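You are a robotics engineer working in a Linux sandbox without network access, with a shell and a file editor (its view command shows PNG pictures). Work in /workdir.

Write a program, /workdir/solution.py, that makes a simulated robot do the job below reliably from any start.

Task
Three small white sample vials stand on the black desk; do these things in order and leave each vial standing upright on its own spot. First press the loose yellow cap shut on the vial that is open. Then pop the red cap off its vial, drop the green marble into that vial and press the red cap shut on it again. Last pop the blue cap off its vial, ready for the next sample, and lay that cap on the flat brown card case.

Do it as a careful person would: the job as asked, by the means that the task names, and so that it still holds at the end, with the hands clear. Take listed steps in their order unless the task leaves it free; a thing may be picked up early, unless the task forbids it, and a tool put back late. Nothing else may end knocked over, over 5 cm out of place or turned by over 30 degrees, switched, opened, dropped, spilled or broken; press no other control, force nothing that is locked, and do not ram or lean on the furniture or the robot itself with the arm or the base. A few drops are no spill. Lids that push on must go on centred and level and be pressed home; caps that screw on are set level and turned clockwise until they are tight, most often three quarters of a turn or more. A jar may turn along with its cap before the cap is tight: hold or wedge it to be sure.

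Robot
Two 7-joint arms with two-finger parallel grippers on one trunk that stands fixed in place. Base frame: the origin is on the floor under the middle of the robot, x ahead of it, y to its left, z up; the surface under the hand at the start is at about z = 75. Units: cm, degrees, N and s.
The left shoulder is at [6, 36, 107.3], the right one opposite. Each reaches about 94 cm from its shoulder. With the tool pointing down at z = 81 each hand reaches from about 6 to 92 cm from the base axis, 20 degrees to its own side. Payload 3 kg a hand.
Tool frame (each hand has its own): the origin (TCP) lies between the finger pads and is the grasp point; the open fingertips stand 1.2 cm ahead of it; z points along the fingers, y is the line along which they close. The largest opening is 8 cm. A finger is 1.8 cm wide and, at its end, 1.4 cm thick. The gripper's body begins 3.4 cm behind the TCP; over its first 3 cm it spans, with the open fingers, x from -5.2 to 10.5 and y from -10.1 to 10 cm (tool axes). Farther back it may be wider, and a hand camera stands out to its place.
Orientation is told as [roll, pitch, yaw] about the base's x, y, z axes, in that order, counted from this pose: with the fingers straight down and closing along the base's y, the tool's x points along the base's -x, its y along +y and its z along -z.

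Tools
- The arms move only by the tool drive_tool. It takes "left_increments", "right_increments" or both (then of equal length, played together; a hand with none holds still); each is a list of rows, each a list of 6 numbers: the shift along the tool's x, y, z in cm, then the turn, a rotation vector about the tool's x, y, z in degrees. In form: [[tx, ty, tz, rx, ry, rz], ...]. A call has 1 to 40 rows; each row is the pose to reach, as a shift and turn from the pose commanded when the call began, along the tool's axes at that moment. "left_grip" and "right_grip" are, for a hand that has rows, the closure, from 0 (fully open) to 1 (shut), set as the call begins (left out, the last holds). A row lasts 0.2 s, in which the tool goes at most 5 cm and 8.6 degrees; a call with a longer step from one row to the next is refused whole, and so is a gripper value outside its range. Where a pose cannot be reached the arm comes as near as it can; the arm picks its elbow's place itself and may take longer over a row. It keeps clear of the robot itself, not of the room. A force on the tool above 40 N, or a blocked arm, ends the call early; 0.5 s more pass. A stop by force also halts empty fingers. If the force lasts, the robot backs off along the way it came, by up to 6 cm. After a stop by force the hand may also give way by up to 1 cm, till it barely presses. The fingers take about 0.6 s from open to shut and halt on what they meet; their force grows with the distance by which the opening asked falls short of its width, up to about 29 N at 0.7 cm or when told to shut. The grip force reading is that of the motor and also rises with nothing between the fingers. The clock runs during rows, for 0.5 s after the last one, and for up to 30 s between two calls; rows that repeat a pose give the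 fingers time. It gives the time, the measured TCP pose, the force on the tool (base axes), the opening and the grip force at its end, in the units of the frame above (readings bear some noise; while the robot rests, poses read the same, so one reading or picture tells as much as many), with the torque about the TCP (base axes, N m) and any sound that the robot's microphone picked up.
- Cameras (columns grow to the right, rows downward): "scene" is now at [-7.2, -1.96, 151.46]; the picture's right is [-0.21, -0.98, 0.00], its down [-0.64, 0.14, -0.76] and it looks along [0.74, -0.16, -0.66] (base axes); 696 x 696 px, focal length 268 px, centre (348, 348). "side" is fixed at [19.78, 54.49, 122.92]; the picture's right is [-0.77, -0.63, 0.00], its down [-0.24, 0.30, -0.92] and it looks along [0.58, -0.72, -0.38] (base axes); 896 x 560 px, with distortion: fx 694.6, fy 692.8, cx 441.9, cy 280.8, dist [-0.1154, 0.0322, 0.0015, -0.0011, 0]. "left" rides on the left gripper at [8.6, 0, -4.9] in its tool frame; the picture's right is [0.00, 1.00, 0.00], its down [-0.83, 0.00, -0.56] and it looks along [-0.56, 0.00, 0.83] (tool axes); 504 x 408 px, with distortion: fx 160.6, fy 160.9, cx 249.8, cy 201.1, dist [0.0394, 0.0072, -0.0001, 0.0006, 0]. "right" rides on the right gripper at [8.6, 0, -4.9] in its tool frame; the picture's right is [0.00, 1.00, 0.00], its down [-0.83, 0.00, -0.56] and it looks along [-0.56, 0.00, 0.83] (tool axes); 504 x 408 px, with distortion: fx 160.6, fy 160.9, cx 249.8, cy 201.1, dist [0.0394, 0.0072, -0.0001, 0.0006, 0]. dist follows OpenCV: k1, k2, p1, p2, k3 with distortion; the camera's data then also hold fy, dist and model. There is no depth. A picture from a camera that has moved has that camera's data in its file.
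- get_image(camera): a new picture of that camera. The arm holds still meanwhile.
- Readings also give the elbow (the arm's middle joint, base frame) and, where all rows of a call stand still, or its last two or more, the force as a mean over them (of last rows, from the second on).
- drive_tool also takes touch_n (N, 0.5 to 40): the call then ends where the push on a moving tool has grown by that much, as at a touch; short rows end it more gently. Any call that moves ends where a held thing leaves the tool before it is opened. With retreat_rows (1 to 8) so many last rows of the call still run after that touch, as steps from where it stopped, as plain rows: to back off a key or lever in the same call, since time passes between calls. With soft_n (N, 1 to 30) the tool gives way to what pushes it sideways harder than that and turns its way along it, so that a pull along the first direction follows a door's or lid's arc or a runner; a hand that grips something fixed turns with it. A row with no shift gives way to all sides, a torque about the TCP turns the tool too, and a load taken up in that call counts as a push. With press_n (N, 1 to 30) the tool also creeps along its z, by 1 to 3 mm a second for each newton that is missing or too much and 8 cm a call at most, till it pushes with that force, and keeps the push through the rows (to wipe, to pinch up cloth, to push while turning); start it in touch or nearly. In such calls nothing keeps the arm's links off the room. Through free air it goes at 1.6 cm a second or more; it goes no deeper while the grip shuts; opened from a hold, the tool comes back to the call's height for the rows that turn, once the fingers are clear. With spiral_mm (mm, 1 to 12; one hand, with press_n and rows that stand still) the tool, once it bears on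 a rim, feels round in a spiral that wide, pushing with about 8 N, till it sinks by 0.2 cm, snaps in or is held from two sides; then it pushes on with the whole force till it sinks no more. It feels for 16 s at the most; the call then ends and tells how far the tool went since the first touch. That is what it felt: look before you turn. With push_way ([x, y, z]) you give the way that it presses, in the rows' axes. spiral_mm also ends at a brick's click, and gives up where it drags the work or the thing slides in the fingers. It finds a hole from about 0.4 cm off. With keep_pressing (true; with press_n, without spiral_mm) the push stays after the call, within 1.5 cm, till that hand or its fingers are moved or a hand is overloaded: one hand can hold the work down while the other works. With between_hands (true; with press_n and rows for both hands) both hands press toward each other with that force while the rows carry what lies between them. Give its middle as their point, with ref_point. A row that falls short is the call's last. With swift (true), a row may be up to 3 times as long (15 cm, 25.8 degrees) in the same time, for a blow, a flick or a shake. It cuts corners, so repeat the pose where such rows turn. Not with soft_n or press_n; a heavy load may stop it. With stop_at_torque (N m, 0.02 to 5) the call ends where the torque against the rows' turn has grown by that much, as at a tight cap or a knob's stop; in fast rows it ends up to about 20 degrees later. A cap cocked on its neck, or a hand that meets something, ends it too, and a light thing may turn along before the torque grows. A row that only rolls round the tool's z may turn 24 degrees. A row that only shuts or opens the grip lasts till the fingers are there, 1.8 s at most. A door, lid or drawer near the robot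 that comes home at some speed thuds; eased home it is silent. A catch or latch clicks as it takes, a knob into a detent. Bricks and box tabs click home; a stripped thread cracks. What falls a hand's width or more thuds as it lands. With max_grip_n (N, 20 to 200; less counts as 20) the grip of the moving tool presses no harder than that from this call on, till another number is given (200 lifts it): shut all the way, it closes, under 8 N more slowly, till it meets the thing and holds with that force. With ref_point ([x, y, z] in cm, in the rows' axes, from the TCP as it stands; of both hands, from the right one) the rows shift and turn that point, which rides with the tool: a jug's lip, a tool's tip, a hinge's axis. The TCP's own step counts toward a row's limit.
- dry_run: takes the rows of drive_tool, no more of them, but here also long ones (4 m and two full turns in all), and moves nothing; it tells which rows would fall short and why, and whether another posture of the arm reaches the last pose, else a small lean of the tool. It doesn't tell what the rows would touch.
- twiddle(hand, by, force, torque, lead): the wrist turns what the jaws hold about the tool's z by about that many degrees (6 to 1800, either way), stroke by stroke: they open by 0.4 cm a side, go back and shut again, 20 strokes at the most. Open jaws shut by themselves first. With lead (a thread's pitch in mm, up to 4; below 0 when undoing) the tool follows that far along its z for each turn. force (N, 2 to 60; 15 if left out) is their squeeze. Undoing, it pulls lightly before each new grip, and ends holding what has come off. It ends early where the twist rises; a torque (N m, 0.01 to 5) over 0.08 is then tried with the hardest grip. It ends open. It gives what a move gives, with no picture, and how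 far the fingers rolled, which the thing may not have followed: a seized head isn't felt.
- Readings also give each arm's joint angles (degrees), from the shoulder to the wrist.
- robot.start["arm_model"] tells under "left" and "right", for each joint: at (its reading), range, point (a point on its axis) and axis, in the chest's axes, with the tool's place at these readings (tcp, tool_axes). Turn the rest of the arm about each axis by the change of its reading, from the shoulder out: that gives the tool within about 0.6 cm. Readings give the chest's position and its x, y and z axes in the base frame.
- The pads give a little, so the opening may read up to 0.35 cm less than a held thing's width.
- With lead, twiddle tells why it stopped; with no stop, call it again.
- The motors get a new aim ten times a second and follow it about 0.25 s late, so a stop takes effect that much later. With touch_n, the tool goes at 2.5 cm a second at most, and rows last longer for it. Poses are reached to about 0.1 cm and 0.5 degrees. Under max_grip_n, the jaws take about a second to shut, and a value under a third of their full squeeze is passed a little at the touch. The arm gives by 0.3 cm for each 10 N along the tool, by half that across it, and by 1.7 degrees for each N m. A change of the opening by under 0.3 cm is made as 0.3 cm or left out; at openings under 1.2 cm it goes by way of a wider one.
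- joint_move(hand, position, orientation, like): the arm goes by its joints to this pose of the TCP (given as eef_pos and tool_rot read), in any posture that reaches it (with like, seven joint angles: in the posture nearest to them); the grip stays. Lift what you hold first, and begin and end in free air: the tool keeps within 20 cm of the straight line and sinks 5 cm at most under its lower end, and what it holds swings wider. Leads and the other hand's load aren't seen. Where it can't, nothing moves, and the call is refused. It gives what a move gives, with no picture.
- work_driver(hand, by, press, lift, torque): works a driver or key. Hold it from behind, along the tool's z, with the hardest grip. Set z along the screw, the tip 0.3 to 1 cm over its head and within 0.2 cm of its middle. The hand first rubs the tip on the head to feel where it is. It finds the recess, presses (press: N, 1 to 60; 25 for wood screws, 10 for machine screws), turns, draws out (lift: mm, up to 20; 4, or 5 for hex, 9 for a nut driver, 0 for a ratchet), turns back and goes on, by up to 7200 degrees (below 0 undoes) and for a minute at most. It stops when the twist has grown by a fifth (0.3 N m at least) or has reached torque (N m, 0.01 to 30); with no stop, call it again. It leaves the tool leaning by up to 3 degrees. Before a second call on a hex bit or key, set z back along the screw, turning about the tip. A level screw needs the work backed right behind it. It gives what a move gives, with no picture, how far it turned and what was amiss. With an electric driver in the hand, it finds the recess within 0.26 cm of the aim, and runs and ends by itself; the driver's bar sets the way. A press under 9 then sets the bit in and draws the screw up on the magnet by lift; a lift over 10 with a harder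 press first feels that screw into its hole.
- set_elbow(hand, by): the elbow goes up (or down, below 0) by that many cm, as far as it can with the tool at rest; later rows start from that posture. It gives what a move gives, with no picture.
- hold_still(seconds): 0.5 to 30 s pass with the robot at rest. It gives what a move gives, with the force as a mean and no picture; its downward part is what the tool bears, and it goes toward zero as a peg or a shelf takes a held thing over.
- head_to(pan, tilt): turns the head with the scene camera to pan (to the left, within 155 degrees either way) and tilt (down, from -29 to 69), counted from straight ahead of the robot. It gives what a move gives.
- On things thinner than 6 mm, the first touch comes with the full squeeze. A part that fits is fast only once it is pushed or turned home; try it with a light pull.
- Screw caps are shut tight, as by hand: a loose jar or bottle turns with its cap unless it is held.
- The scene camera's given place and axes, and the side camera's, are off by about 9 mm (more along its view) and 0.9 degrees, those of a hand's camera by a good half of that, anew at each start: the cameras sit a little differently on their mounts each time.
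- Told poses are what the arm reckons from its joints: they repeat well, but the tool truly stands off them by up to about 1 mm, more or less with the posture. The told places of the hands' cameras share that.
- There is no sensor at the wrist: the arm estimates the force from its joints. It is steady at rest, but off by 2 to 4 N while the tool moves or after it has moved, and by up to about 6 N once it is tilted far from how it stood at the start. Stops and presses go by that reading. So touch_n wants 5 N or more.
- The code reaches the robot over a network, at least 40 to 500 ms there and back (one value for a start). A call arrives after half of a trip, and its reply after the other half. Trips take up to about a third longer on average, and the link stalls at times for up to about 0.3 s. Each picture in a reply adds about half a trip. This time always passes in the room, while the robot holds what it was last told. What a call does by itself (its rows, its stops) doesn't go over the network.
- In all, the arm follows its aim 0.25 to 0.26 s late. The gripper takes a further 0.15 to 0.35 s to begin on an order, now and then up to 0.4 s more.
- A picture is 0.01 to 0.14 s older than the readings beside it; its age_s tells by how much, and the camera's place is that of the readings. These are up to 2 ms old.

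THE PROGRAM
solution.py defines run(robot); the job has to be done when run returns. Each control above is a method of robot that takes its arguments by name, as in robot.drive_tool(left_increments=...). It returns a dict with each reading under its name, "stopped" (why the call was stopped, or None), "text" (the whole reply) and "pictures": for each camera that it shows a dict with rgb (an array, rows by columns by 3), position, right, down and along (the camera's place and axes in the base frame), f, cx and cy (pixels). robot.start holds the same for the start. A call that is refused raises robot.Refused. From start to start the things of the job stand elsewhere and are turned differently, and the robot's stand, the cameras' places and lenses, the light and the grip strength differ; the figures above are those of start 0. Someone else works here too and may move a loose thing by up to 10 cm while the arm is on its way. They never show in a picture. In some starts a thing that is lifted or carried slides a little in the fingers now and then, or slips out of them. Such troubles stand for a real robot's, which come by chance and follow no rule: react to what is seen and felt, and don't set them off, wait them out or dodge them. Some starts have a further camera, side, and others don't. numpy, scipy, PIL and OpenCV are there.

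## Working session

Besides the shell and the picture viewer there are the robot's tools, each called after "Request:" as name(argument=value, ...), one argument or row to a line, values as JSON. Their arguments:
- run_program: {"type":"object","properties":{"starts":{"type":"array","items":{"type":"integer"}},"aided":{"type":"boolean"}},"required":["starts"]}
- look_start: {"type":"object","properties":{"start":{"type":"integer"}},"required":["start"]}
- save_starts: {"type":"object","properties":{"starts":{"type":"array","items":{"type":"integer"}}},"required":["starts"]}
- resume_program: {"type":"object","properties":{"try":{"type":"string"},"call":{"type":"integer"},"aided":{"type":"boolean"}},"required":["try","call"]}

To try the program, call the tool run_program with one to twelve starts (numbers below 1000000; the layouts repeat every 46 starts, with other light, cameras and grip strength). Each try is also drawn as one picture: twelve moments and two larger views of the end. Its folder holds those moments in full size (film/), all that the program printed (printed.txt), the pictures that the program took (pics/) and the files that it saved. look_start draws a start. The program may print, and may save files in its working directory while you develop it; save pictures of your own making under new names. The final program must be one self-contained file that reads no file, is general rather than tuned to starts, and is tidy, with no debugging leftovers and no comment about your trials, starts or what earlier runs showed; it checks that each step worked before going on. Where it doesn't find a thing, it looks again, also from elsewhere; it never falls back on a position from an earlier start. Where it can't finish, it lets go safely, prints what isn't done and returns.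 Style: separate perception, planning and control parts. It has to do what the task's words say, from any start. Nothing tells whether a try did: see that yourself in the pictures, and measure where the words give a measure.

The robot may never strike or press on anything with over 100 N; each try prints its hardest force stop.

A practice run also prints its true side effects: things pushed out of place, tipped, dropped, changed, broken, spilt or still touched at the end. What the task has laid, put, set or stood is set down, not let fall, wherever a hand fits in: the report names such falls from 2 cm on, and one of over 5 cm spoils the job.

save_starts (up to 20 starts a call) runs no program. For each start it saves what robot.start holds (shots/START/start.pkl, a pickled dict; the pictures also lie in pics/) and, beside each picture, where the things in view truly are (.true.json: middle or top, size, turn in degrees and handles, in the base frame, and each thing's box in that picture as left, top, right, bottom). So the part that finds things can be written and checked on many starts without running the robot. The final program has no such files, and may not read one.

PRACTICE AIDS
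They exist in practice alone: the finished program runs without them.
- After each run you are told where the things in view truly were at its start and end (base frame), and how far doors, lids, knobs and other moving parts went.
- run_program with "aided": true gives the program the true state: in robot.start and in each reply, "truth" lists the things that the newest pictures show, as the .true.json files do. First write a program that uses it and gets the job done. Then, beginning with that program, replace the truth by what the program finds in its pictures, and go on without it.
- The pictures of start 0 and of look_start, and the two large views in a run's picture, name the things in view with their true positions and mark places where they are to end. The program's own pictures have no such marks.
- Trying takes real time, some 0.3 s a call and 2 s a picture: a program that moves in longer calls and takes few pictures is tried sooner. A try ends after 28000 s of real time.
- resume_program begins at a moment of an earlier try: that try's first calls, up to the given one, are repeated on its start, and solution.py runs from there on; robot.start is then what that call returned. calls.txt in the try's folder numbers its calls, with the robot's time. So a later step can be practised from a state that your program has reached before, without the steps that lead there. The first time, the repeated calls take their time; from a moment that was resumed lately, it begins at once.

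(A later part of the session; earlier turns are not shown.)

View /workdir/v/a.png

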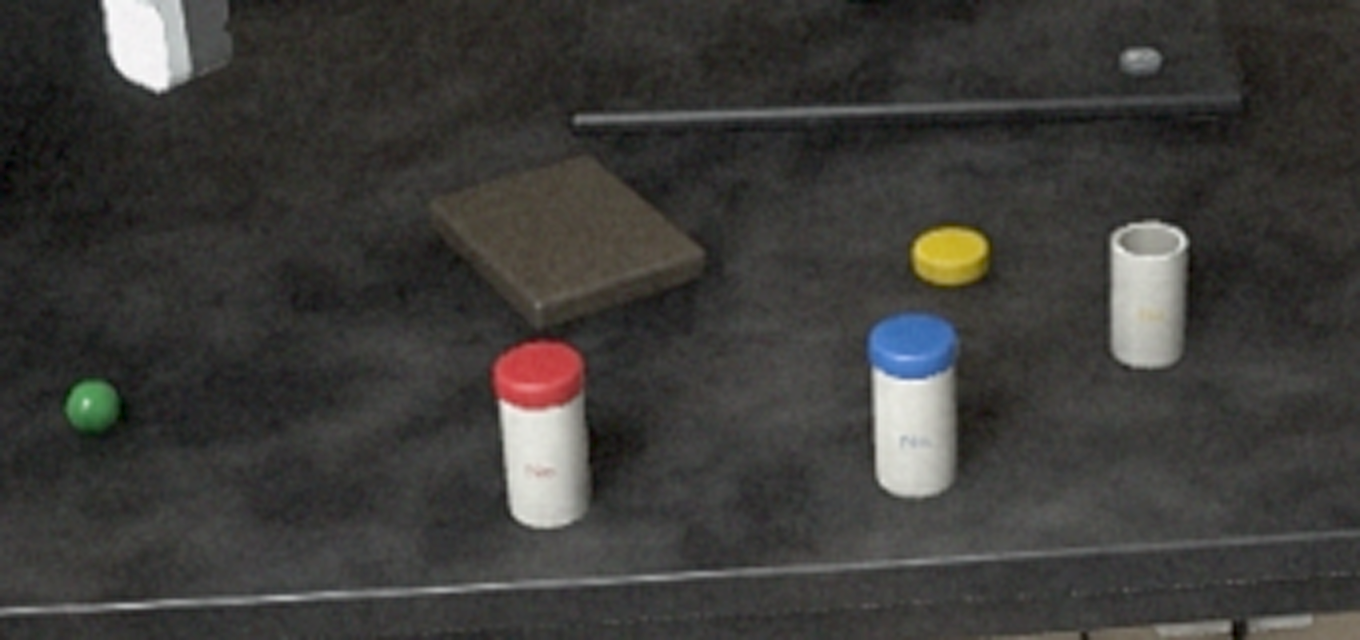

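View /workdir/v/b.png

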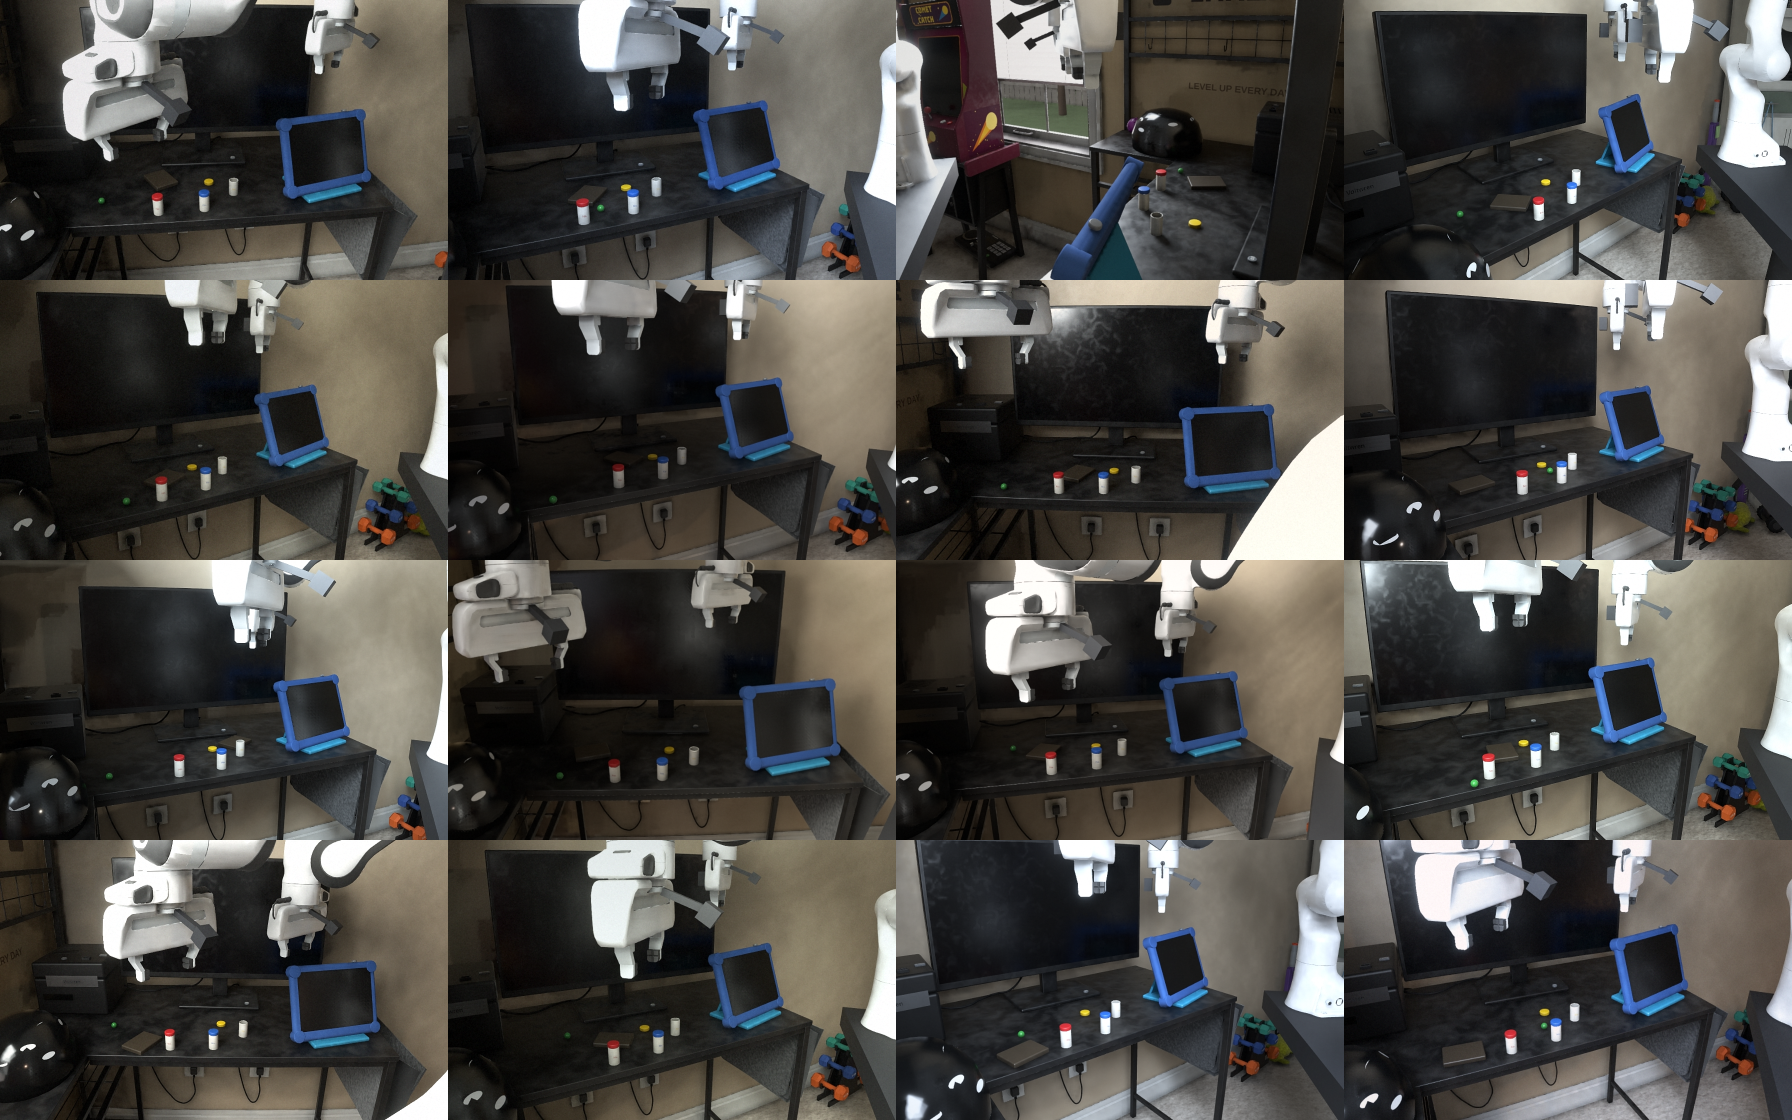

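View /workdir/v/c.png

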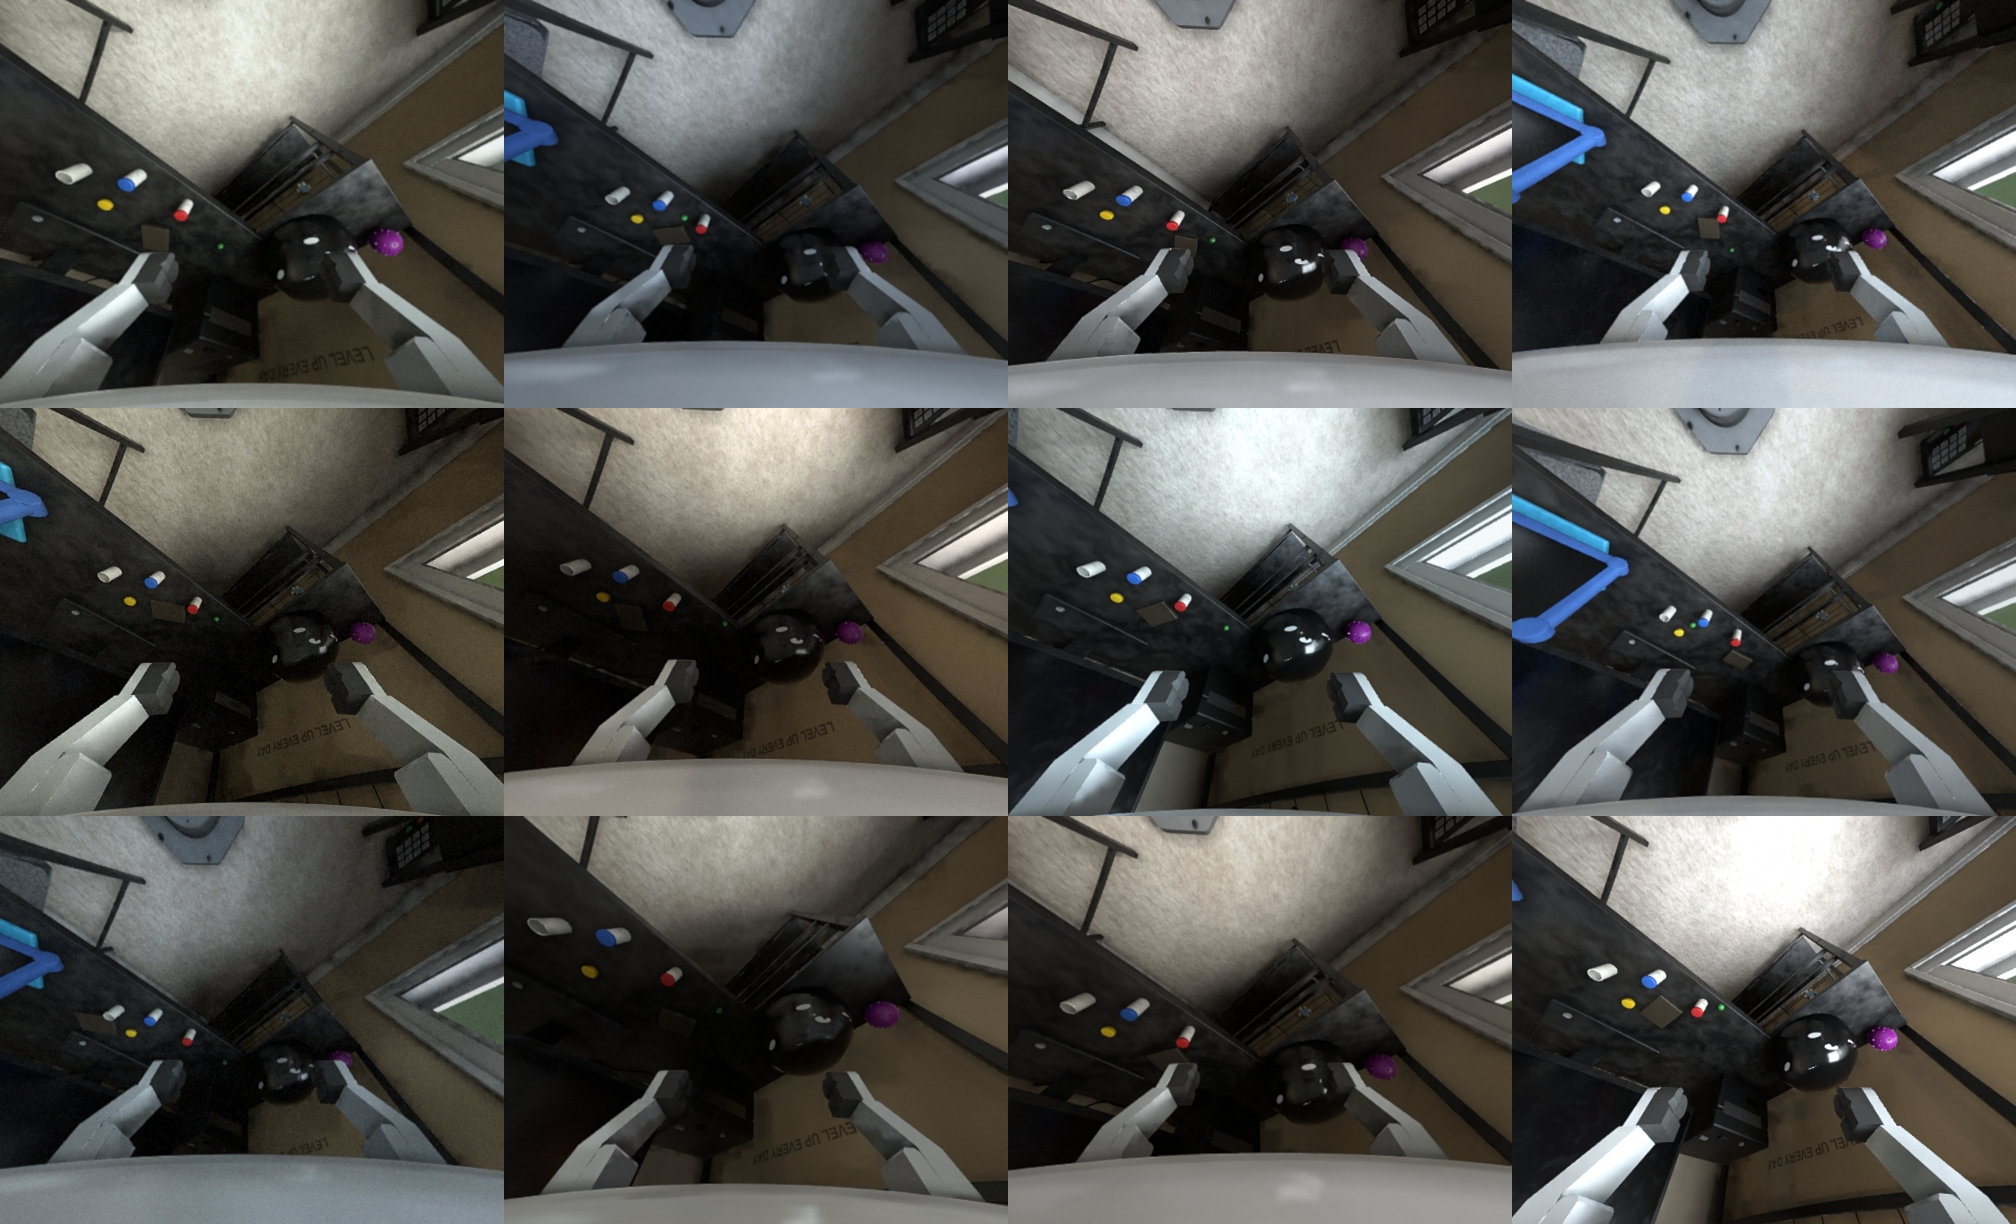

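```bash
cd /workdir
cat > base.py <<'E'
import numpy as np, time
from scipy.spatial.transform import Rotation as Rot
R0=np.diag([-1.,1,-1])
def rpy2R(r): return Rot.from_euler('xyz',r,degrees=True).as_matrix()@R0
def R2rpy(R): return Rot.from_matrix(R@R0.T).as_euler('xyz',degrees=True)
def lean(az,al,top):
    """hand leans toward azimuth az by al; top: camera on the upper side"""
    a,b=np.radians([az,al]); d=np.array([np.cos(a),np.sin(a),0]); up=np.array([0,0,1.])
    z=-(d*np.sin(b)+up*np.cos(b)); x=d*np.cos(b)-up*np.sin(b)
    if top: x=-x
    return np.column_stack([x,np.cross(z,x),z])
class Kin:
    def __init__(s,m,chest):
        s.at=np.array(m['at']); s.rng=np.array(m['range']); s.p=np.array(m['point'])+chest; s.a=np.array(m['axis']); s.a/=np.linalg.norm(s.a,axis=1)[:,None]
        s.tcp=np.array(m['tcp'])+chest; s.R=Rot.from_matrix(np.array(m['tool_axes']).T).as_matrix()
    def fk(s,q):
        R=np.eye(3); t=np.zeros(3); P=[];A=[]
        Rs=Rot.from_rotvec(s.a*np.radians(np.asarray(q)-s.at)[:,None]).as_matrix()
        for i in range(7):
            P.append(R@s.p[i]+t); A.append(R@s.a[i])
            t=t+R@(s.p[i]-Rs[i]@s.p[i]); R=R@Rs[i]
        return R@s.tcp+t,R@s.R,np.array(P),np.array(A)
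class Dev:
    def __init__(s,robot):
        s.r=robot; s.last=robot.start; s.cmd={}
        for h in('left','right'): s.sync(h)
        s.kin={h:Kin(robot.start['arm_model'][h],np.array([0,0,107.3])) for h in('left','right')} if 'arm_model' in robot.start else None
    def pose(s,h): return np.array(s.last[h+'_eef_pos']),rpy2R(s.last[h+'_tool_rot'])
    def sync(s,h): s.cmd[h]=s.pose(h)
    def rows(s,h,p,R,step=3.,turn=7.,n=None):
        p0,Ra=s.cmd[h]; d=Ra.T@(np.array(p,float)-p0); w=Rot.from_matrix(Ra.T@R).as_rotvec(degrees=True)
        n=n or int(max(1,np.ceil(np.linalg.norm(d)/step),np.ceil(np.linalg.norm(w)/turn)))
        return [list(map(float,np.r_[d,w]*(i+1)/n)) for i in range(n)]
    def go(s,h,p,R=None,grip=None,step=3.,turn=7.,n=None,show=True,**k):
        R=s.cmd[h][1] if R is None else R
        rows=s.rows(h,p,R,step,turn,n)
        a={h+'_increments':rows}
        if grip is not None: a[h+'_grip']=grip
        s.last=s.r.drive_tool(**a,**k)
        s.cmd[h]=(np.array(p,float),R)
        pm,Rm=s.pose(h)
        e=pm-p; er=np.degrees(Rot.from_matrix(Rm@R.T).magnitude())
        if show: print(h,'go',np.round(p,2),'err',np.round(e,2),round(er,1),'F',s.last[h+'_ft_force'],'w',s.last[h+'_width'],s.last[h+'_grip_force'],'q',s.last[h+'_joint angles'],'t',s.last['t'],'stop',s.last['stopped'],s.extra())
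        if s.last['stopped'] or np.linalg.norm(e)>1.5: s.sync(h)
        return s.last
    def extra(s):
        std=('t:','left_','right_','chest','head pan')
        return [l for l in s.last['text'].split('\n') if not l.startswith(std)]
E
cat > solution.py <<'E'
import sys; sys.path.insert(0,'/workdir')
import os
from base import *
def run(robot):
    print(os.getcwd(), [a for a in dir(robot) if not a.startswith('_')])
    d=Dev(robot)
    r=d.go('left',[58,12,95]); print(r['text']); print(list(r), list(r['pictures']))
    r=robot.get_image(camera='left'); print(r['text']); print(list(r), list(r['pictures']))
    r=robot.dry_run(left_increments=[[-45,0,10,0,0,0]]); print(r['text']); print(list(r))
    r=robot.dry_run(left_increments=[[0,-5*i,-10,0,0,0] for i in range(1,9)]); print(r['text']); print(list(r))
    r=robot.hold_still(seconds=0.5); print(r['text'])
    for h in ('left','right'):
        p,R,P,A=d.kin[h].fk(r[h+'_joint angles']); print(p,R2rpy(R),r[h+'_eef_pos'])
E
```

```text
(no output)
```

Request:
run_program(
  starts=[0],
  aided=true,
)

```text
start 0: the program ran to its end; ended at 4 s after 5 calls; force stops 0; side effects: none; picture: runs/003_start0/film.png
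truly, at the start (base frame, cm): sample vial middle [66.5, -8.5, 77.0], turned -135.0 degrees; sample vial middle [75.0, 9.9, 77.0], turned -135.0 degrees; marble middle [89.2, 16.4, 75.8], turned 146.0 degrees; sample top [75.0, 9.9, 75.4], turned -135.0 degrees; sample vial middle [67.5, 1.8, 77.0], turned -135.0 degrees; card case middle [86.1, -0.8, 75.6], turned -106.0 degrees; tablet wake button middle [49.2, -34.4, 94.9], slid to -0.0 (shut 0.0, open 0.3); tablet middle [50.1, -26.8, 85.1], turned -121.0 degrees; sample vial lid middle [75.0, 9.9, 79.5], turned -135.0 degrees; sample vial lid middle [67.5, 1.8, 79.5], turned -135.0 degrees; monitor middle [88.7, -21.6, 98.2], turned -137.0 degrees; skate helmet middle [89.4, 40.0, 81.7], turned -135.0 degrees; monitor power button middle [78.0, -23.4, 76.5], slid to -0.0 (shut 0.0, open 0.3); sample vial lid middle [75.0, -8.5, 75.4], turned -135.0 degrees
truly, at the end (base frame, cm): sample vial middle [66.5, -8.5, 77.0], turned -135.0 degrees; sample vial middle [75.0, 9.9, 77.0], turned -135.0 degrees; marble middle [89.2, 16.4, 75.8], turned 146.0 degrees; sample top [75.0, 9.9, 75.4], turned -135.0 degrees; sample vial middle [67.5, 1.8, 77.0], turned -135.0 degrees; card case middle [86.1, -0.8, 75.6], turned -106.0 degrees; tablet wake button middle [49.2, -34.4, 94.9], slid to -0.0 (shut 0.0, open 0.3); sample vial lid middle [67.5, 1.8, 79.5], turned -135.0 degrees; sample vial lid middle [75.0, 9.9, 79.5], turned -135.0 degrees; tablet middle [50.1, -26.8, 85.1], turned -121.0 degrees; sample vial lid middle [75.0, -8.5, 75.4], turned -135.0 degrees; monitor middle [88.7, -21.6, 98.2], turned -137.0 degrees; monitor power button middle [78.0, -23.4, 76.5], slid to -0.0 (shut 0.0, open 0.3); skate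 helmet middle [89.4, 40.0, 81.7], turned -135.0 degrees
truly, parts that move: tablet wake button slides from 0 (shut) to 3 (open) mm: -0 at the start, -0 to -0 on the way, -0 at the end; monitor power button slides from 0 (shut) to 3 (open) mm: -0 at the start, -0 to -0 on the way, -0 at the end
ce: 0.1
left_joint angles: [15.2, 13.1, 9.8, 120.8, -3.2, 46.4, 27.1]
left_elbow: [20.2, 30.7, 136.19]
right_eef_pos: [51.05, -24.75, 108.15]
right_tool_rot: [0.0, 0.0, 0.0]
right_ft_force: [0.0, 0.5, -0.5]
right_ft_torque: [-0.02, 0.01, -0.09]
right_width: 8.0
right_grip_force: 0.0
right_joint angles: [6.1, -14.8, 7.5, 133.2, 2.2, 61.5, 12.3]
right_elbow: [5.69, -35.0, 139.91]
left joints allow a turn about the tool's z of: [270.0, -90.0]
chest position: [-0.0, 0.03, 107.32]
chest axes: [[1.0, 0.0, 0.0001], [0.0, 1.0, -0.0002], [-0.0001, 0.0002, 1.0]]
head pan, tilt: [-12.1, 40.9]
['stopped', 'text', 't', 'left_eef_pos', 'left_tool_rot', 'left_ft_force', 'left_ft_torque', 'left_width', 'left_grip_force', 'left_joint angles', 'left_elbow', 'right_eef_pos', 'right_tool_rot', 'right_ft_force', 'right_ft_torque', 'right_width', 'right_grip_force', 'right_joint angles', 'right_elbow', "left joints allow a turn about the tool's z of", 'chest position', 'chest axes', 'head pan, tilt', 'truth', 'pictures'] []
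taken
['stopped', 'text', 'taken', 'truth', 'pictures'] ['left']
left hand would fall short: row 1 (row 1: the arm is stretched; short by 20.5 cm and 0.0 degrees; no clear posture reaches the last pose from here)
['stopped', 'text', 'left hand would fall short', 'truth', 'pictures']
left hand would fall short: row 6, 7, 8 (row 6: the arm would meet the other arm; short by 2.0 cm and 0.0 degrees; no clear posture reaches the last pose from here)
['stopped', 'text', 'left hand would fall short', 'truth', 'pictures']
t: 3.7
left_eef_pos: [58.03, 12.01, 94.98]
left_tool_rot: [0.0, 0.0, 0.0]
left_ft_force: [1.3, 1.0, -0.6]
left_mean force: [1.21, 1.05, -0.55]
left_ft_torque: [-0.01, 0.18, -0.02]
left_width: 8.0
left_grip_force: 0.2
left_joint angles: [15.1, 13.0, 9.9, 120.9, -3.1, 46.3, 26.9]
left_elbow: [20.2, 30.71, 136.29]
right_eef_pos: [51.06, -24.79, 108.13]
right_tool_rot: [0.0, 0.0, 0.0]
right_ft_force: [-0.1, 0.4, -0.8]
right_mean force: [-0.19, 0.37, -0.83]
right_ft_torque: [0.0, -0.01, -0.08]
right_width: 8.0
right_grip_force: 0.1
right_joint angles: [6.1, -14.8, 7.4, 133.2, 2.2, 61.5, 12.3]
right_elbow: [5.69, -35.0, 139.91]
chest position: [0.01, 0.01, 107.32]
chest axes: [[1.0, 0.0, 0.0], [0.0, 1.0, 0.0], [0.0, 0.0, 1.0]]
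head pan, tilt: [-12.1, 40.9]
[58.05458177 12.01705043 95.0125487 ] [ 0.00549923 -0.04599182  0.01400117] [58.03, 12.01, 94.98]
[ 51.0815369  -24.78864862 108.15735533] [ 0.05158978  0.01222981 -0.08520071] [51.06, -24.79, 108.13]
```

```bash
cd /workdir; cat > solution.py <<'E'
import sys; sys.path.insert(0,'/workdir')
import os, pickle
from base import *
def run(robot):
    d=Dev(robot)
    c=robot.start['pictures']['side']
    y=-c['along']; z=c['down']; x=np.cross(y,z)
    R=Rot.from_matrix(np.column_stack([x,y,z])).as_matrix()
    p=c['position']+45*c['along']+6*z
    d.go('right',[45,-30,112])
    r=d.go('left',p,R); 
    a=robot.get_image(camera='side')
    out=[(r,a)]
    R2=R@Rot.from_rotvec([0,0,90],degrees=True).as_matrix()
    r=d.go('left',p,R2); 
    a=robot.get_image(camera='side'); out.append((r,a))
    a=robot.get_image(camera='left'); out.append((r,a))
    for g in (0.5,0.7,1):
        r=d.go('left',p,R2,grip=g,n=4); 
        a=robot.get_image(camera='left'); out.append((r,a))
    a=robot.get_image(camera='side'); out.append((r,a))
    pickle.dump(out,open('geo.pkl','wb'))
E
```

```text
(no output)
```

Request:
run_program(
  starts=[0],
)

```text
start 0: the program ran to its end; ended at 15 s after 13 calls; force stops 0; side effects: none; picture: runs/004_start0/film.png
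truly, at the start (base frame, cm): sample vial middle [66.5, -8.5, 77.0], turned -135.0 degrees; sample vial middle [75.0, 9.9, 77.0], turned -135.0 degrees; marble middle [89.2, 16.4, 75.8], turned 146.0 degrees; sample top [75.0, 9.9, 75.4], turned -135.0 degrees; sample vial middle [67.5, 1.8, 77.0], turned -135.0 degrees; card case middle [86.1, -0.8, 75.6], turned -106.0 degrees; tablet wake button middle [49.2, -34.4, 94.9], slid to -0.0 (shut 0.0, open 0.3); tablet middle [50.1, -26.8, 85.1], turned -121.0 degrees; sample vial lid middle [75.0, 9.9, 79.5], turned -135.0 degrees; sample vial lid middle [67.5, 1.8, 79.5], turned -135.0 degrees; monitor middle [88.7, -21.6, 98.2], turned -137.0 degrees; skate helmet middle [89.4, 40.0, 81.7], turned -135.0 degrees; monitor power button middle [78.0, -23.4, 76.5], slid to -0.0 (shut 0.0, open 0.3); sample vial lid middle [75.0, -8.5, 75.4], turned -135.0 degrees
truly, at the end (base frame, cm): sample vial middle [66.5, -8.5, 77.0], turned -135.0 degrees; sample vial middle [75.0, 9.9, 77.0], turned -135.0 degrees; marble middle [89.2, 16.4, 75.8], turned 146.0 degrees; sample top [75.0, 9.9, 75.4], turned -135.0 degrees; sample vial middle [67.5, 1.8, 77.0], turned -135.0 degrees; card case middle [86.1, -0.8, 75.6], turned -106.0 degrees; tablet wake button middle [49.2, -34.4, 94.9], slid to -0.0 (shut 0.0, open 0.3); tablet middle [50.1, -26.8, 85.1], turned -121.0 degrees; sample vial lid middle [67.5, 1.8, 79.5], turned -135.0 degrees; sample vial lid middle [75.0, 9.9, 79.5], turned -135.0 degrees
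truly, parts that move: tablet wake button slides from 0 (shut) to 3 (open) mm: -0 at the start, -0 to -0 on the way, -0 at the end; monitor power button slides from 0 (shut) to 3 (open) mm: -0 at the start, -0 to -0 on the way, -0 at the end
right go [ 45 -30 112] err [-0.02 -0.01 -0.02] 0.1 F [-1.8, -0.9, -1.4] w 8.0 0.0 q [4.6, -29.2, 3.6, 140.4, 2.0, 68.7, 7.0] t 1.3 stop None ["right joints allow a turn about the tool's z of: [170.0, -270.0]"]
left go [ 44.63  24.08 100.15] err [-0.05 -0.04 -0.01] 0.3 F [3.0, 1.0, -1.8] w 8.0 0.1 q [11.3, -8.2, 10.5, 136.5, -10.1, 71.6, 65.8] t 3.4 stop None ["left joints allow a turn about the tool's z of: [270.0, -50.0]"]
left go [ 44.63  24.08 100.15] err [0.03 0.02 0.02] 0.2 F [0.6, 0.6, -1.4] w 8.0 0.0 q [16.0, -8.0, 5.6, 136.4, -10.4, 71.7, -24.4] t 7.0 stop None ["left joints allow a turn about the tool's z of: [180.0, -140.0]"]
left go [ 44.63  24.08 100.15] err [0.03 0.02 0.02] 0.1 F [0.6, 0.7, -1.8] w 4.02 0.1 q [16.0, -8.1, 5.7, 136.4, -10.4, 71.7, -24.2] t 9.7 stop None ["left joints allow a turn about the tool's z of: [180.0, -140.0]"]
left go [ 44.63  24.08 100.15] err [0.03 0.02 0.02] 0.1 F [0.6, 0.8, -1.8] w 2.42 0.0 q [16.0, -8.1, 5.7, 136.4, -10.4, 71.7, -24.2] t 11.8 stop None ["left joints allow a turn about the tool's z of: [180.0, -140.0]"]
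left go [ 44.63  24.08 100.15] err [0.03 0.02 0.02] 0.1 F [0.7, 0.8, -1.8] w 0.0 22.8 q [16.0, -8.1, 5.7, 136.4, -10.4, 71.7, -24.2] t 14.0 stop None ["left joints allow a turn about the tool's z of: [180.0, -140.0]"]
```

```bash
cd /workdir; ls runs/004_start0 runs/004_start0/pics; cat > geo.py <<'E'
import pickle, cv2, numpy as np
from base import *
out=pickle.load(open('runs/004_start0/geo.pkl','rb'))
def proj(c,P):
    P=np.atleast_2d(P)-c['position']; X=np.c_[P@c['right'],P@c['down'],P@c['along']]
    K=np.array([[c['f'],0,c['cx']],[0,c.get('fy',c['f']),c['cy']],[0,0,1]])
    return cv2.projectPoints(X,np.zeros(3),np.zeros(3),K,np.array(c.get('dist',[0]*5),float))[0][:,0]
r,a=out[0]; c=a['pictures']['side']; p=np.array(r['left_eef_pos']); R=rpy2R(r['left_tool_rot'])
S=2
im=cv2.resize(c['rgb'][:,:,::-1],None,fx=S,fy=S,interpolation=cv2.INTER_CUBIC).copy()
for x in range(-8,14,2):
    q=proj(c,[p+R@[x,0,z] for z in(-24,2)])*S; cv2.line(im,tuple(map(int,q[0])),tuple(map(int,q[1])),(0,255,0) if x==0 else (0,160,255),1); cv2.putText(im,str(x),tuple(map(int,q[1]+[0,15])),0,.5,(0,255,255))
for z in range(-24,4,2):
    q=proj(c,[p+R@[x,0,z] for x in(-8,12)])*S; cv2.line(im,tuple(map(int,q[0])),tuple(map(int,q[1])),(0,255,0) if z==0 else (0,160,255),1); cv2.putText(im,str(z),tuple(map(int,q[1]+[5,0])),0,.5,(0,255,255))
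r,a=out[1]; c=a['pictures']['side']
im2=cv2.resize(c['rgb'][:,:,::-1],None,fx=S,fy=S,interpolation=cv2.INTER_CUBIC).copy()
cv2.imwrite('v/a.png',np.hstack([im[:900,500:1400],im2[:900,450:1350]]))
ims=[cv2.resize(out[i][1]['pictures']['left']['rgb'][150:,100:400,::-1],None,fx=3,fy=3,interpolation=cv2.INTER_CUBIC) for i in (2,4)]
cv2.imwrite('v/b.png',np.hstack(ims))
E
python3 geo.py
```

```text
runs/004_start0:
calls.txt
film
film.png
geo.pkl
pics
printed.txt
solution.py

runs/004_start0/pics:
000_left.json
000_left.png
000_right.json
000_right.png
000_scene.json
000_scene.png
000_side.json
000_side.png
003_side.json
003_side.png
006_side.json
006_side.png
007_left.json
007_left.png
009_left.json
009_left.png
011_left.json
011_left.png
014_left.json
014_left.png
015_side.json
015_side.png
```

View /workdir/v/a.png

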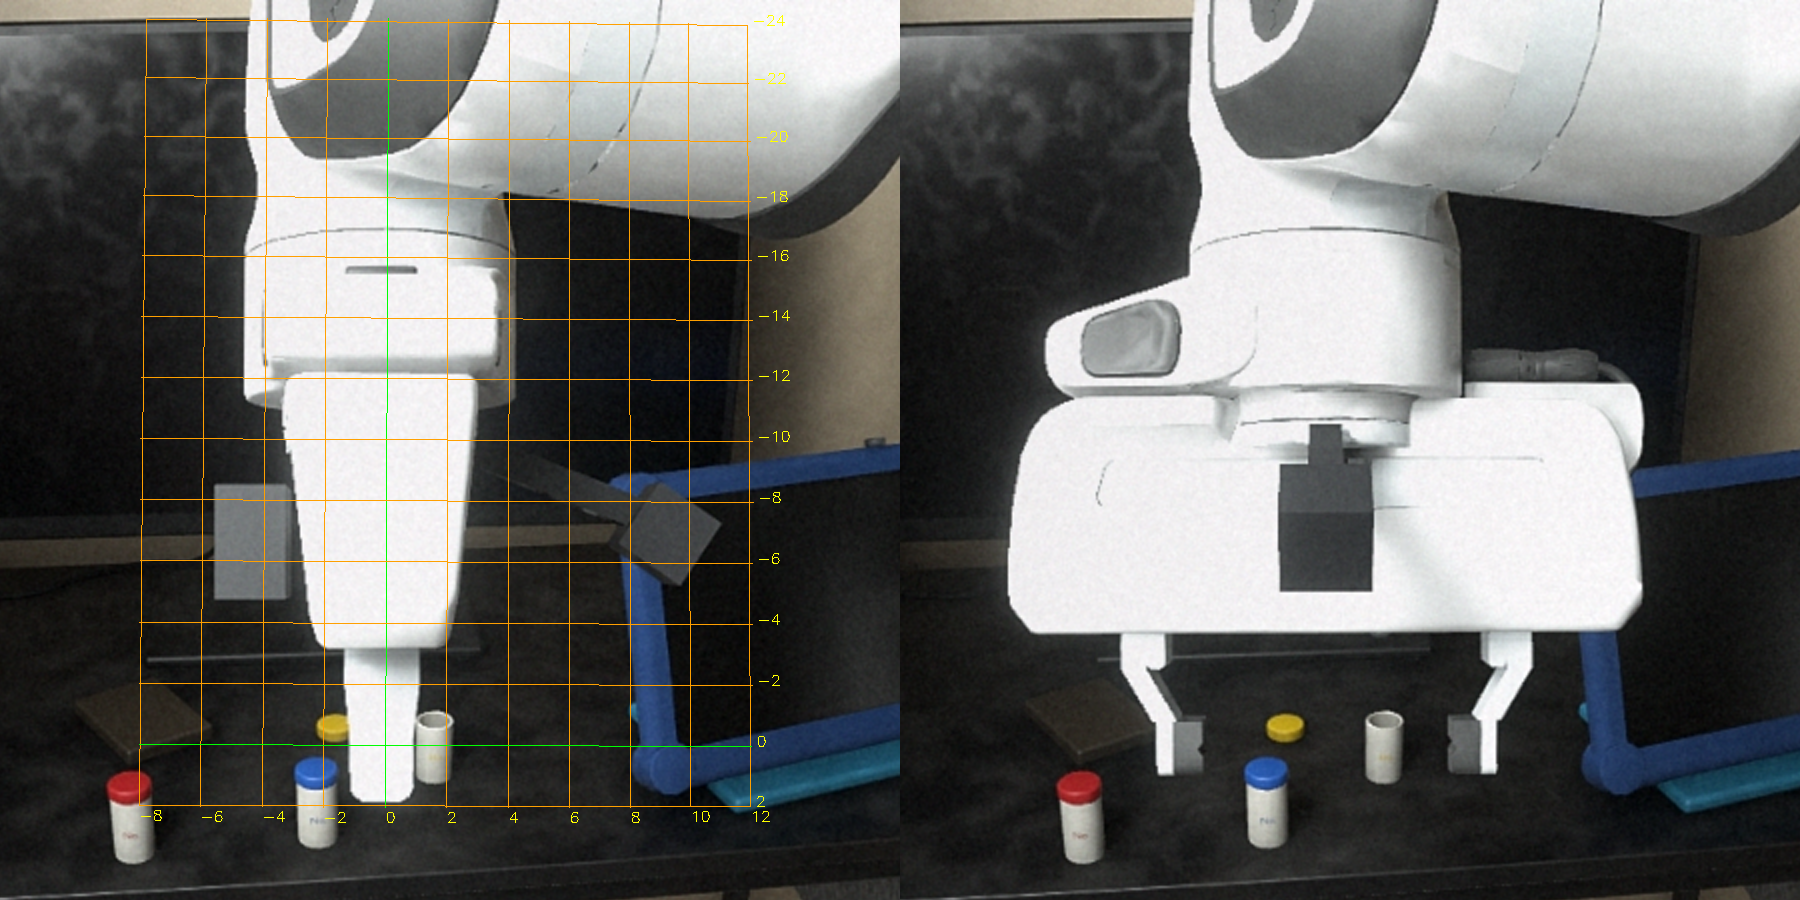

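View /workdir/v/b.png

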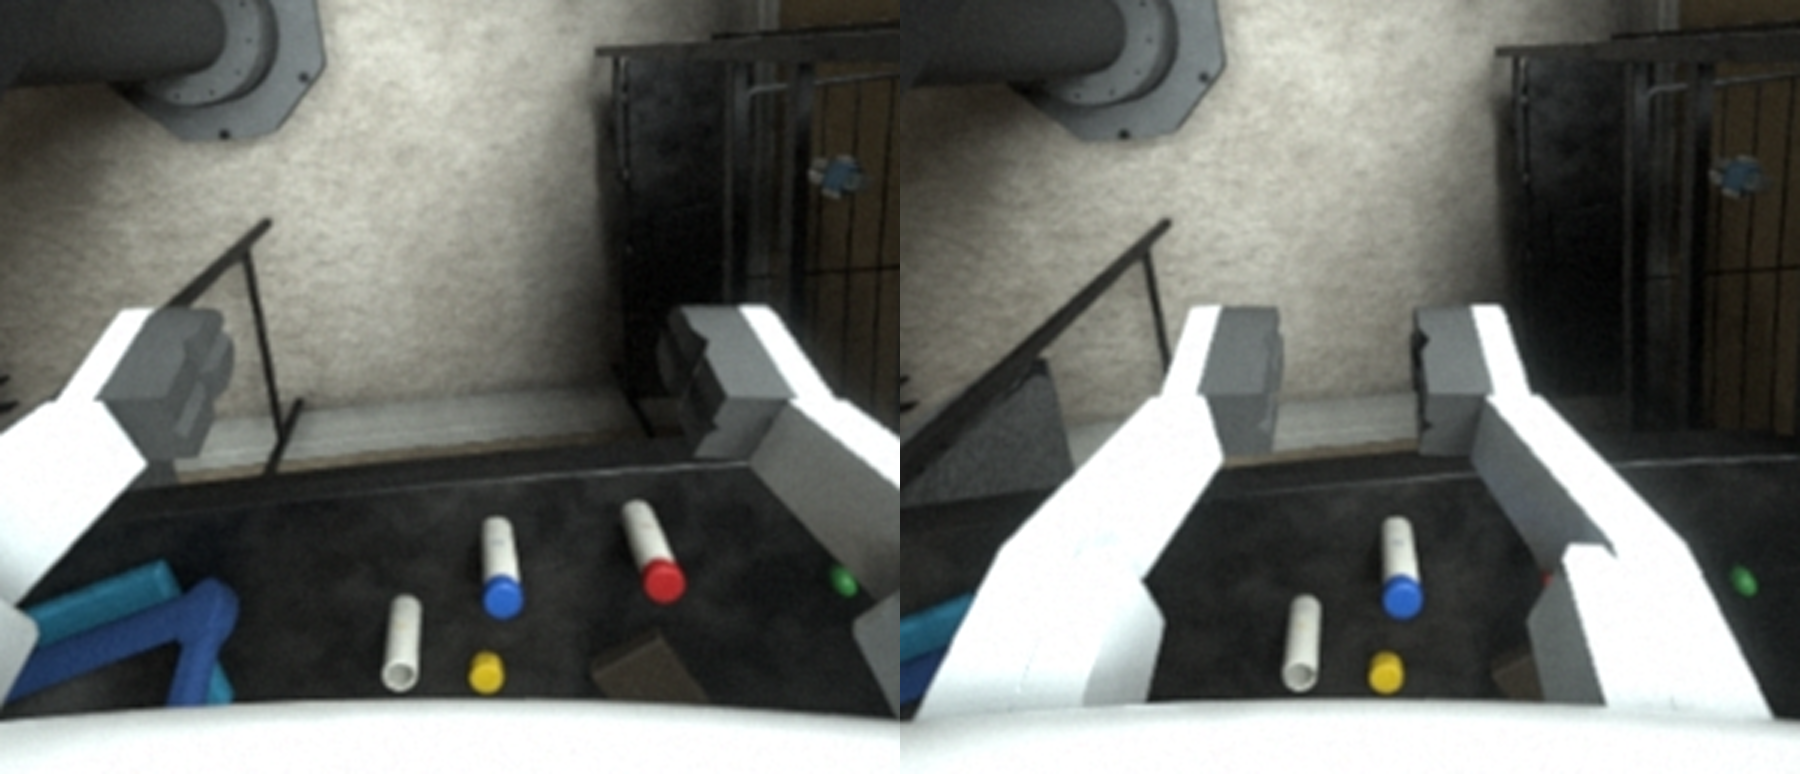

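```bash
cd /workdir; cat >> base.py <<'E'

def ik(k,p,R,q0,iters=60,rest=None):
    q=np.array(q0,float)
    for it in range(iters):
        pf,Rf,P,A=k.fk(q)
        e=np.r_[p-pf,20*Rot.from_matrix(R@Rf.T).as_rotvec()]
        if np.linalg.norm(e)<0.01: return q,0.
        J=np.vstack([np.cross(A,pf-P).T,20*A.T])
        dq=J.T@np.linalg.solve(J@J.T+(1+0.5*np.linalg.norm(e))*np.eye(6),e)
        dq=np.degrees(dq); m=np.abs(dq).max()
        if m>15: dq*=15/m
        q=np.clip(q+dq,k.rng[:,0],k.rng[:,1])
    return q,np.linalg.norm(e)
def Rz(a): return Rot.from_rotvec([0,0,a],degrees=True).as_matrix()
E
cat > solution.py <<'E'
import sys; sys.path.insert(0,'/workdir')
import os, pickle
from base import *
def jm(d,h,p,R):
    try:
        d.last=d.r.joint_move(hand=h,position=list(map(float,p)),orientation=list(map(float,R2rpy(R))))
    except d.r.Refused as e: print('refused',e); return False
    d.sync(h); return True
def run(robot):
    d=Dev(robot)
    V=np.array([52.,2,105])
    d.go('right',[45,-30,115],show=False)
    for a1,t1 in ((35,0),(50,0),(65,0),(60,1)):
        R1=lean(90,a1,t1); p1=V+[0,0,2.2]
        jm(d,'left',p1+[0,5,0],R1); d.go('left',p1,R1,grip=0.7,show=False); print('holder',a1,t1,d.last['left_joint angles'])
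        for a2,t2 in ((20,0),(35,0),(50,0),(60,1),(75,1)):
            R2=lean(-90,a2,t2); p2=V+[0,0,5.4]
            if not jm(d,'right',p2+[0,-15,0],R2): continue
            d.go('right',p2+[0,-15,0],R2,grip=0.68,show=False)
            rows=[list(map(float,np.r_[R2.T@[0,s,0],0,0,0])) for s in np.arange(5,25,0.5)]
            r=robot.dry_run(right_increments=rows)
            t=r['text']; i=t.find('(row ')
            n=int(t[i+5:].split(':')[0]) if i>0 else None
            print('  cap',a2,t2,'first bad gap',None if n is None else 15-(5+0.5*(n-1)),t[i:i+80])
        jm(d,'right',[45,-25,112],R0)
    robot.get_image(camera='side')
E
```

```text
(no output)
```

Request:
run_program(
  starts=[0],
  aided=true,
)

```text
start 0: the program ran to its end; ended at 96 s after 74 calls; force stops 0; side effects: none; picture: runs/005_start0/film.png
truly, at the start (base frame, cm): sample vial middle [66.5, -8.5, 77.0], turned -135.0 degrees; sample vial middle [75.0, 9.9, 77.0], turned -135.0 degrees; marble middle [89.2, 16.4, 75.8], turned 146.0 degrees; sample top [75.0, 9.9, 75.4], turned -135.0 degrees; sample vial middle [67.5, 1.8, 77.0], turned -135.0 degrees; card case middle [86.1, -0.8, 75.6], turned -106.0 degrees; tablet wake button middle [49.2, -34.4, 94.9], slid to -0.0 (shut 0.0, open 0.3); tablet middle [50.1, -26.8, 85.1], turned -121.0 degrees; sample vial lid middle [75.0, 9.9, 79.5], turned -135.0 degrees; sample vial lid middle [67.5, 1.8, 79.5], turned -135.0 degrees; monitor middle [88.7, -21.6, 98.2], turned -137.0 degrees; skate helmet middle [89.4, 40.0, 81.7], turned -135.0 degrees; monitor power button middle [78.0, -23.4, 76.5], slid to -0.0 (shut 0.0, open 0.3); sample vial lid middle [75.0, -8.5, 75.4], turned -135.0 degrees
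truly, at the end (base frame, cm): sample vial middle [66.5, -8.5, 77.0], turned -135.0 degrees; sample vial middle [75.0, 9.9, 77.0], turned -135.0 degrees; marble middle [89.2, 16.4, 75.8], turned 146.0 degrees; sample top [75.0, 9.9, 75.4], turned -135.0 degrees; sample vial middle [67.5, 1.8, 77.0], turned -135.0 degrees; card case middle [86.1, -0.8, 75.6], turned -106.0 degrees; tablet wake button middle [49.2, -34.4, 94.9], slid to -0.0 (shut 0.0, open 0.3); tablet middle [50.1, -26.8, 85.1], turned -121.0 degrees; sample vial lid middle [67.5, 1.8, 79.5], turned -135.0 degrees; sample vial lid middle [75.0, 9.9, 79.5], turned -135.0 degrees; sample vial lid middle [75.0, -8.5, 75.4], turned -135.0 degrees; monitor middle [88.7, -21.6, 98.2], turned -137.0 degrees
truly, parts that move: tablet wake button slides from 0 (shut) to 3 (open) mm: -0 at the start, -0 to -0 on the way, -0 at the end; monitor power button slides from 0 (shut) to 3 (open) mm: -0 at the start, -0 to -0 on the way, -0 at the end
holder 35 0 [42.8, -2.4, -12.1, 127.2, 43.7, 44.7, -88.4]
  cap 20 0 first bad gap -5.0 (row 31: the arm would meet the other arm; short by 0.4 cm and 0.0 degrees; no c
  cap 35 0 first bad gap -8.5 (row 38: the arm would meet the other arm; short by 0.5 cm and 0.0 degrees; no c
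  cap 50 0 first bad gap None h
  cap 60 1 first bad gap -5.5 (row 32: the arm would meet the other arm; short by 0.5 cm and 0.0 degrees; no c
  cap 75 1 first bad gap -9.0 (row 39: the arm would meet the other arm; short by 0.6 cm and 0.0 degrees; no c
holder 50 0 [28.1, -2.5, -0.3, 129.8, 67.0, 47.4, -108.2]
  cap 20 0 first bad gap -7.5 (row 36: the arm would meet the other arm; short by 0.5 cm and 0.0 degrees; no c
  cap 35 0 first bad gap None h
  cap 50 0 first bad gap None h
  cap 60 1 first bad gap -9.5 (row 40: the arm would meet the other arm; short by 0.6 cm and 0.0 degrees; no c
  cap 75 1 first bad gap None h
holder 65 0 [26.5, -1.0, -2.4, 131.4, 84.3, 56.0, -123.1]
  cap 20 0 first bad gap -9.5 (row 40: the arm would meet the other arm; short by 0.6 cm and 0.0 degrees; no c
  cap 35 0 first bad gap None h
  cap 50 0 first bad gap None h
  cap 60 1 first bad gap None h
  cap 75 1 first bad gap None h
holder 60 1 [24.6, -1.5, 0.8, 130.7, 78.8, 53.0, 61.5]
  cap 20 0 first bad gap -9.0 (row 39: the arm would meet the other arm; short by 0.6 cm and 0.0 degrees; no c
  cap 35 0 first bad gap None h
  cap 50 0 first bad gap None h
  cap 60 1 first bad gap None h
  cap 75 1 first bad gap None h
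```

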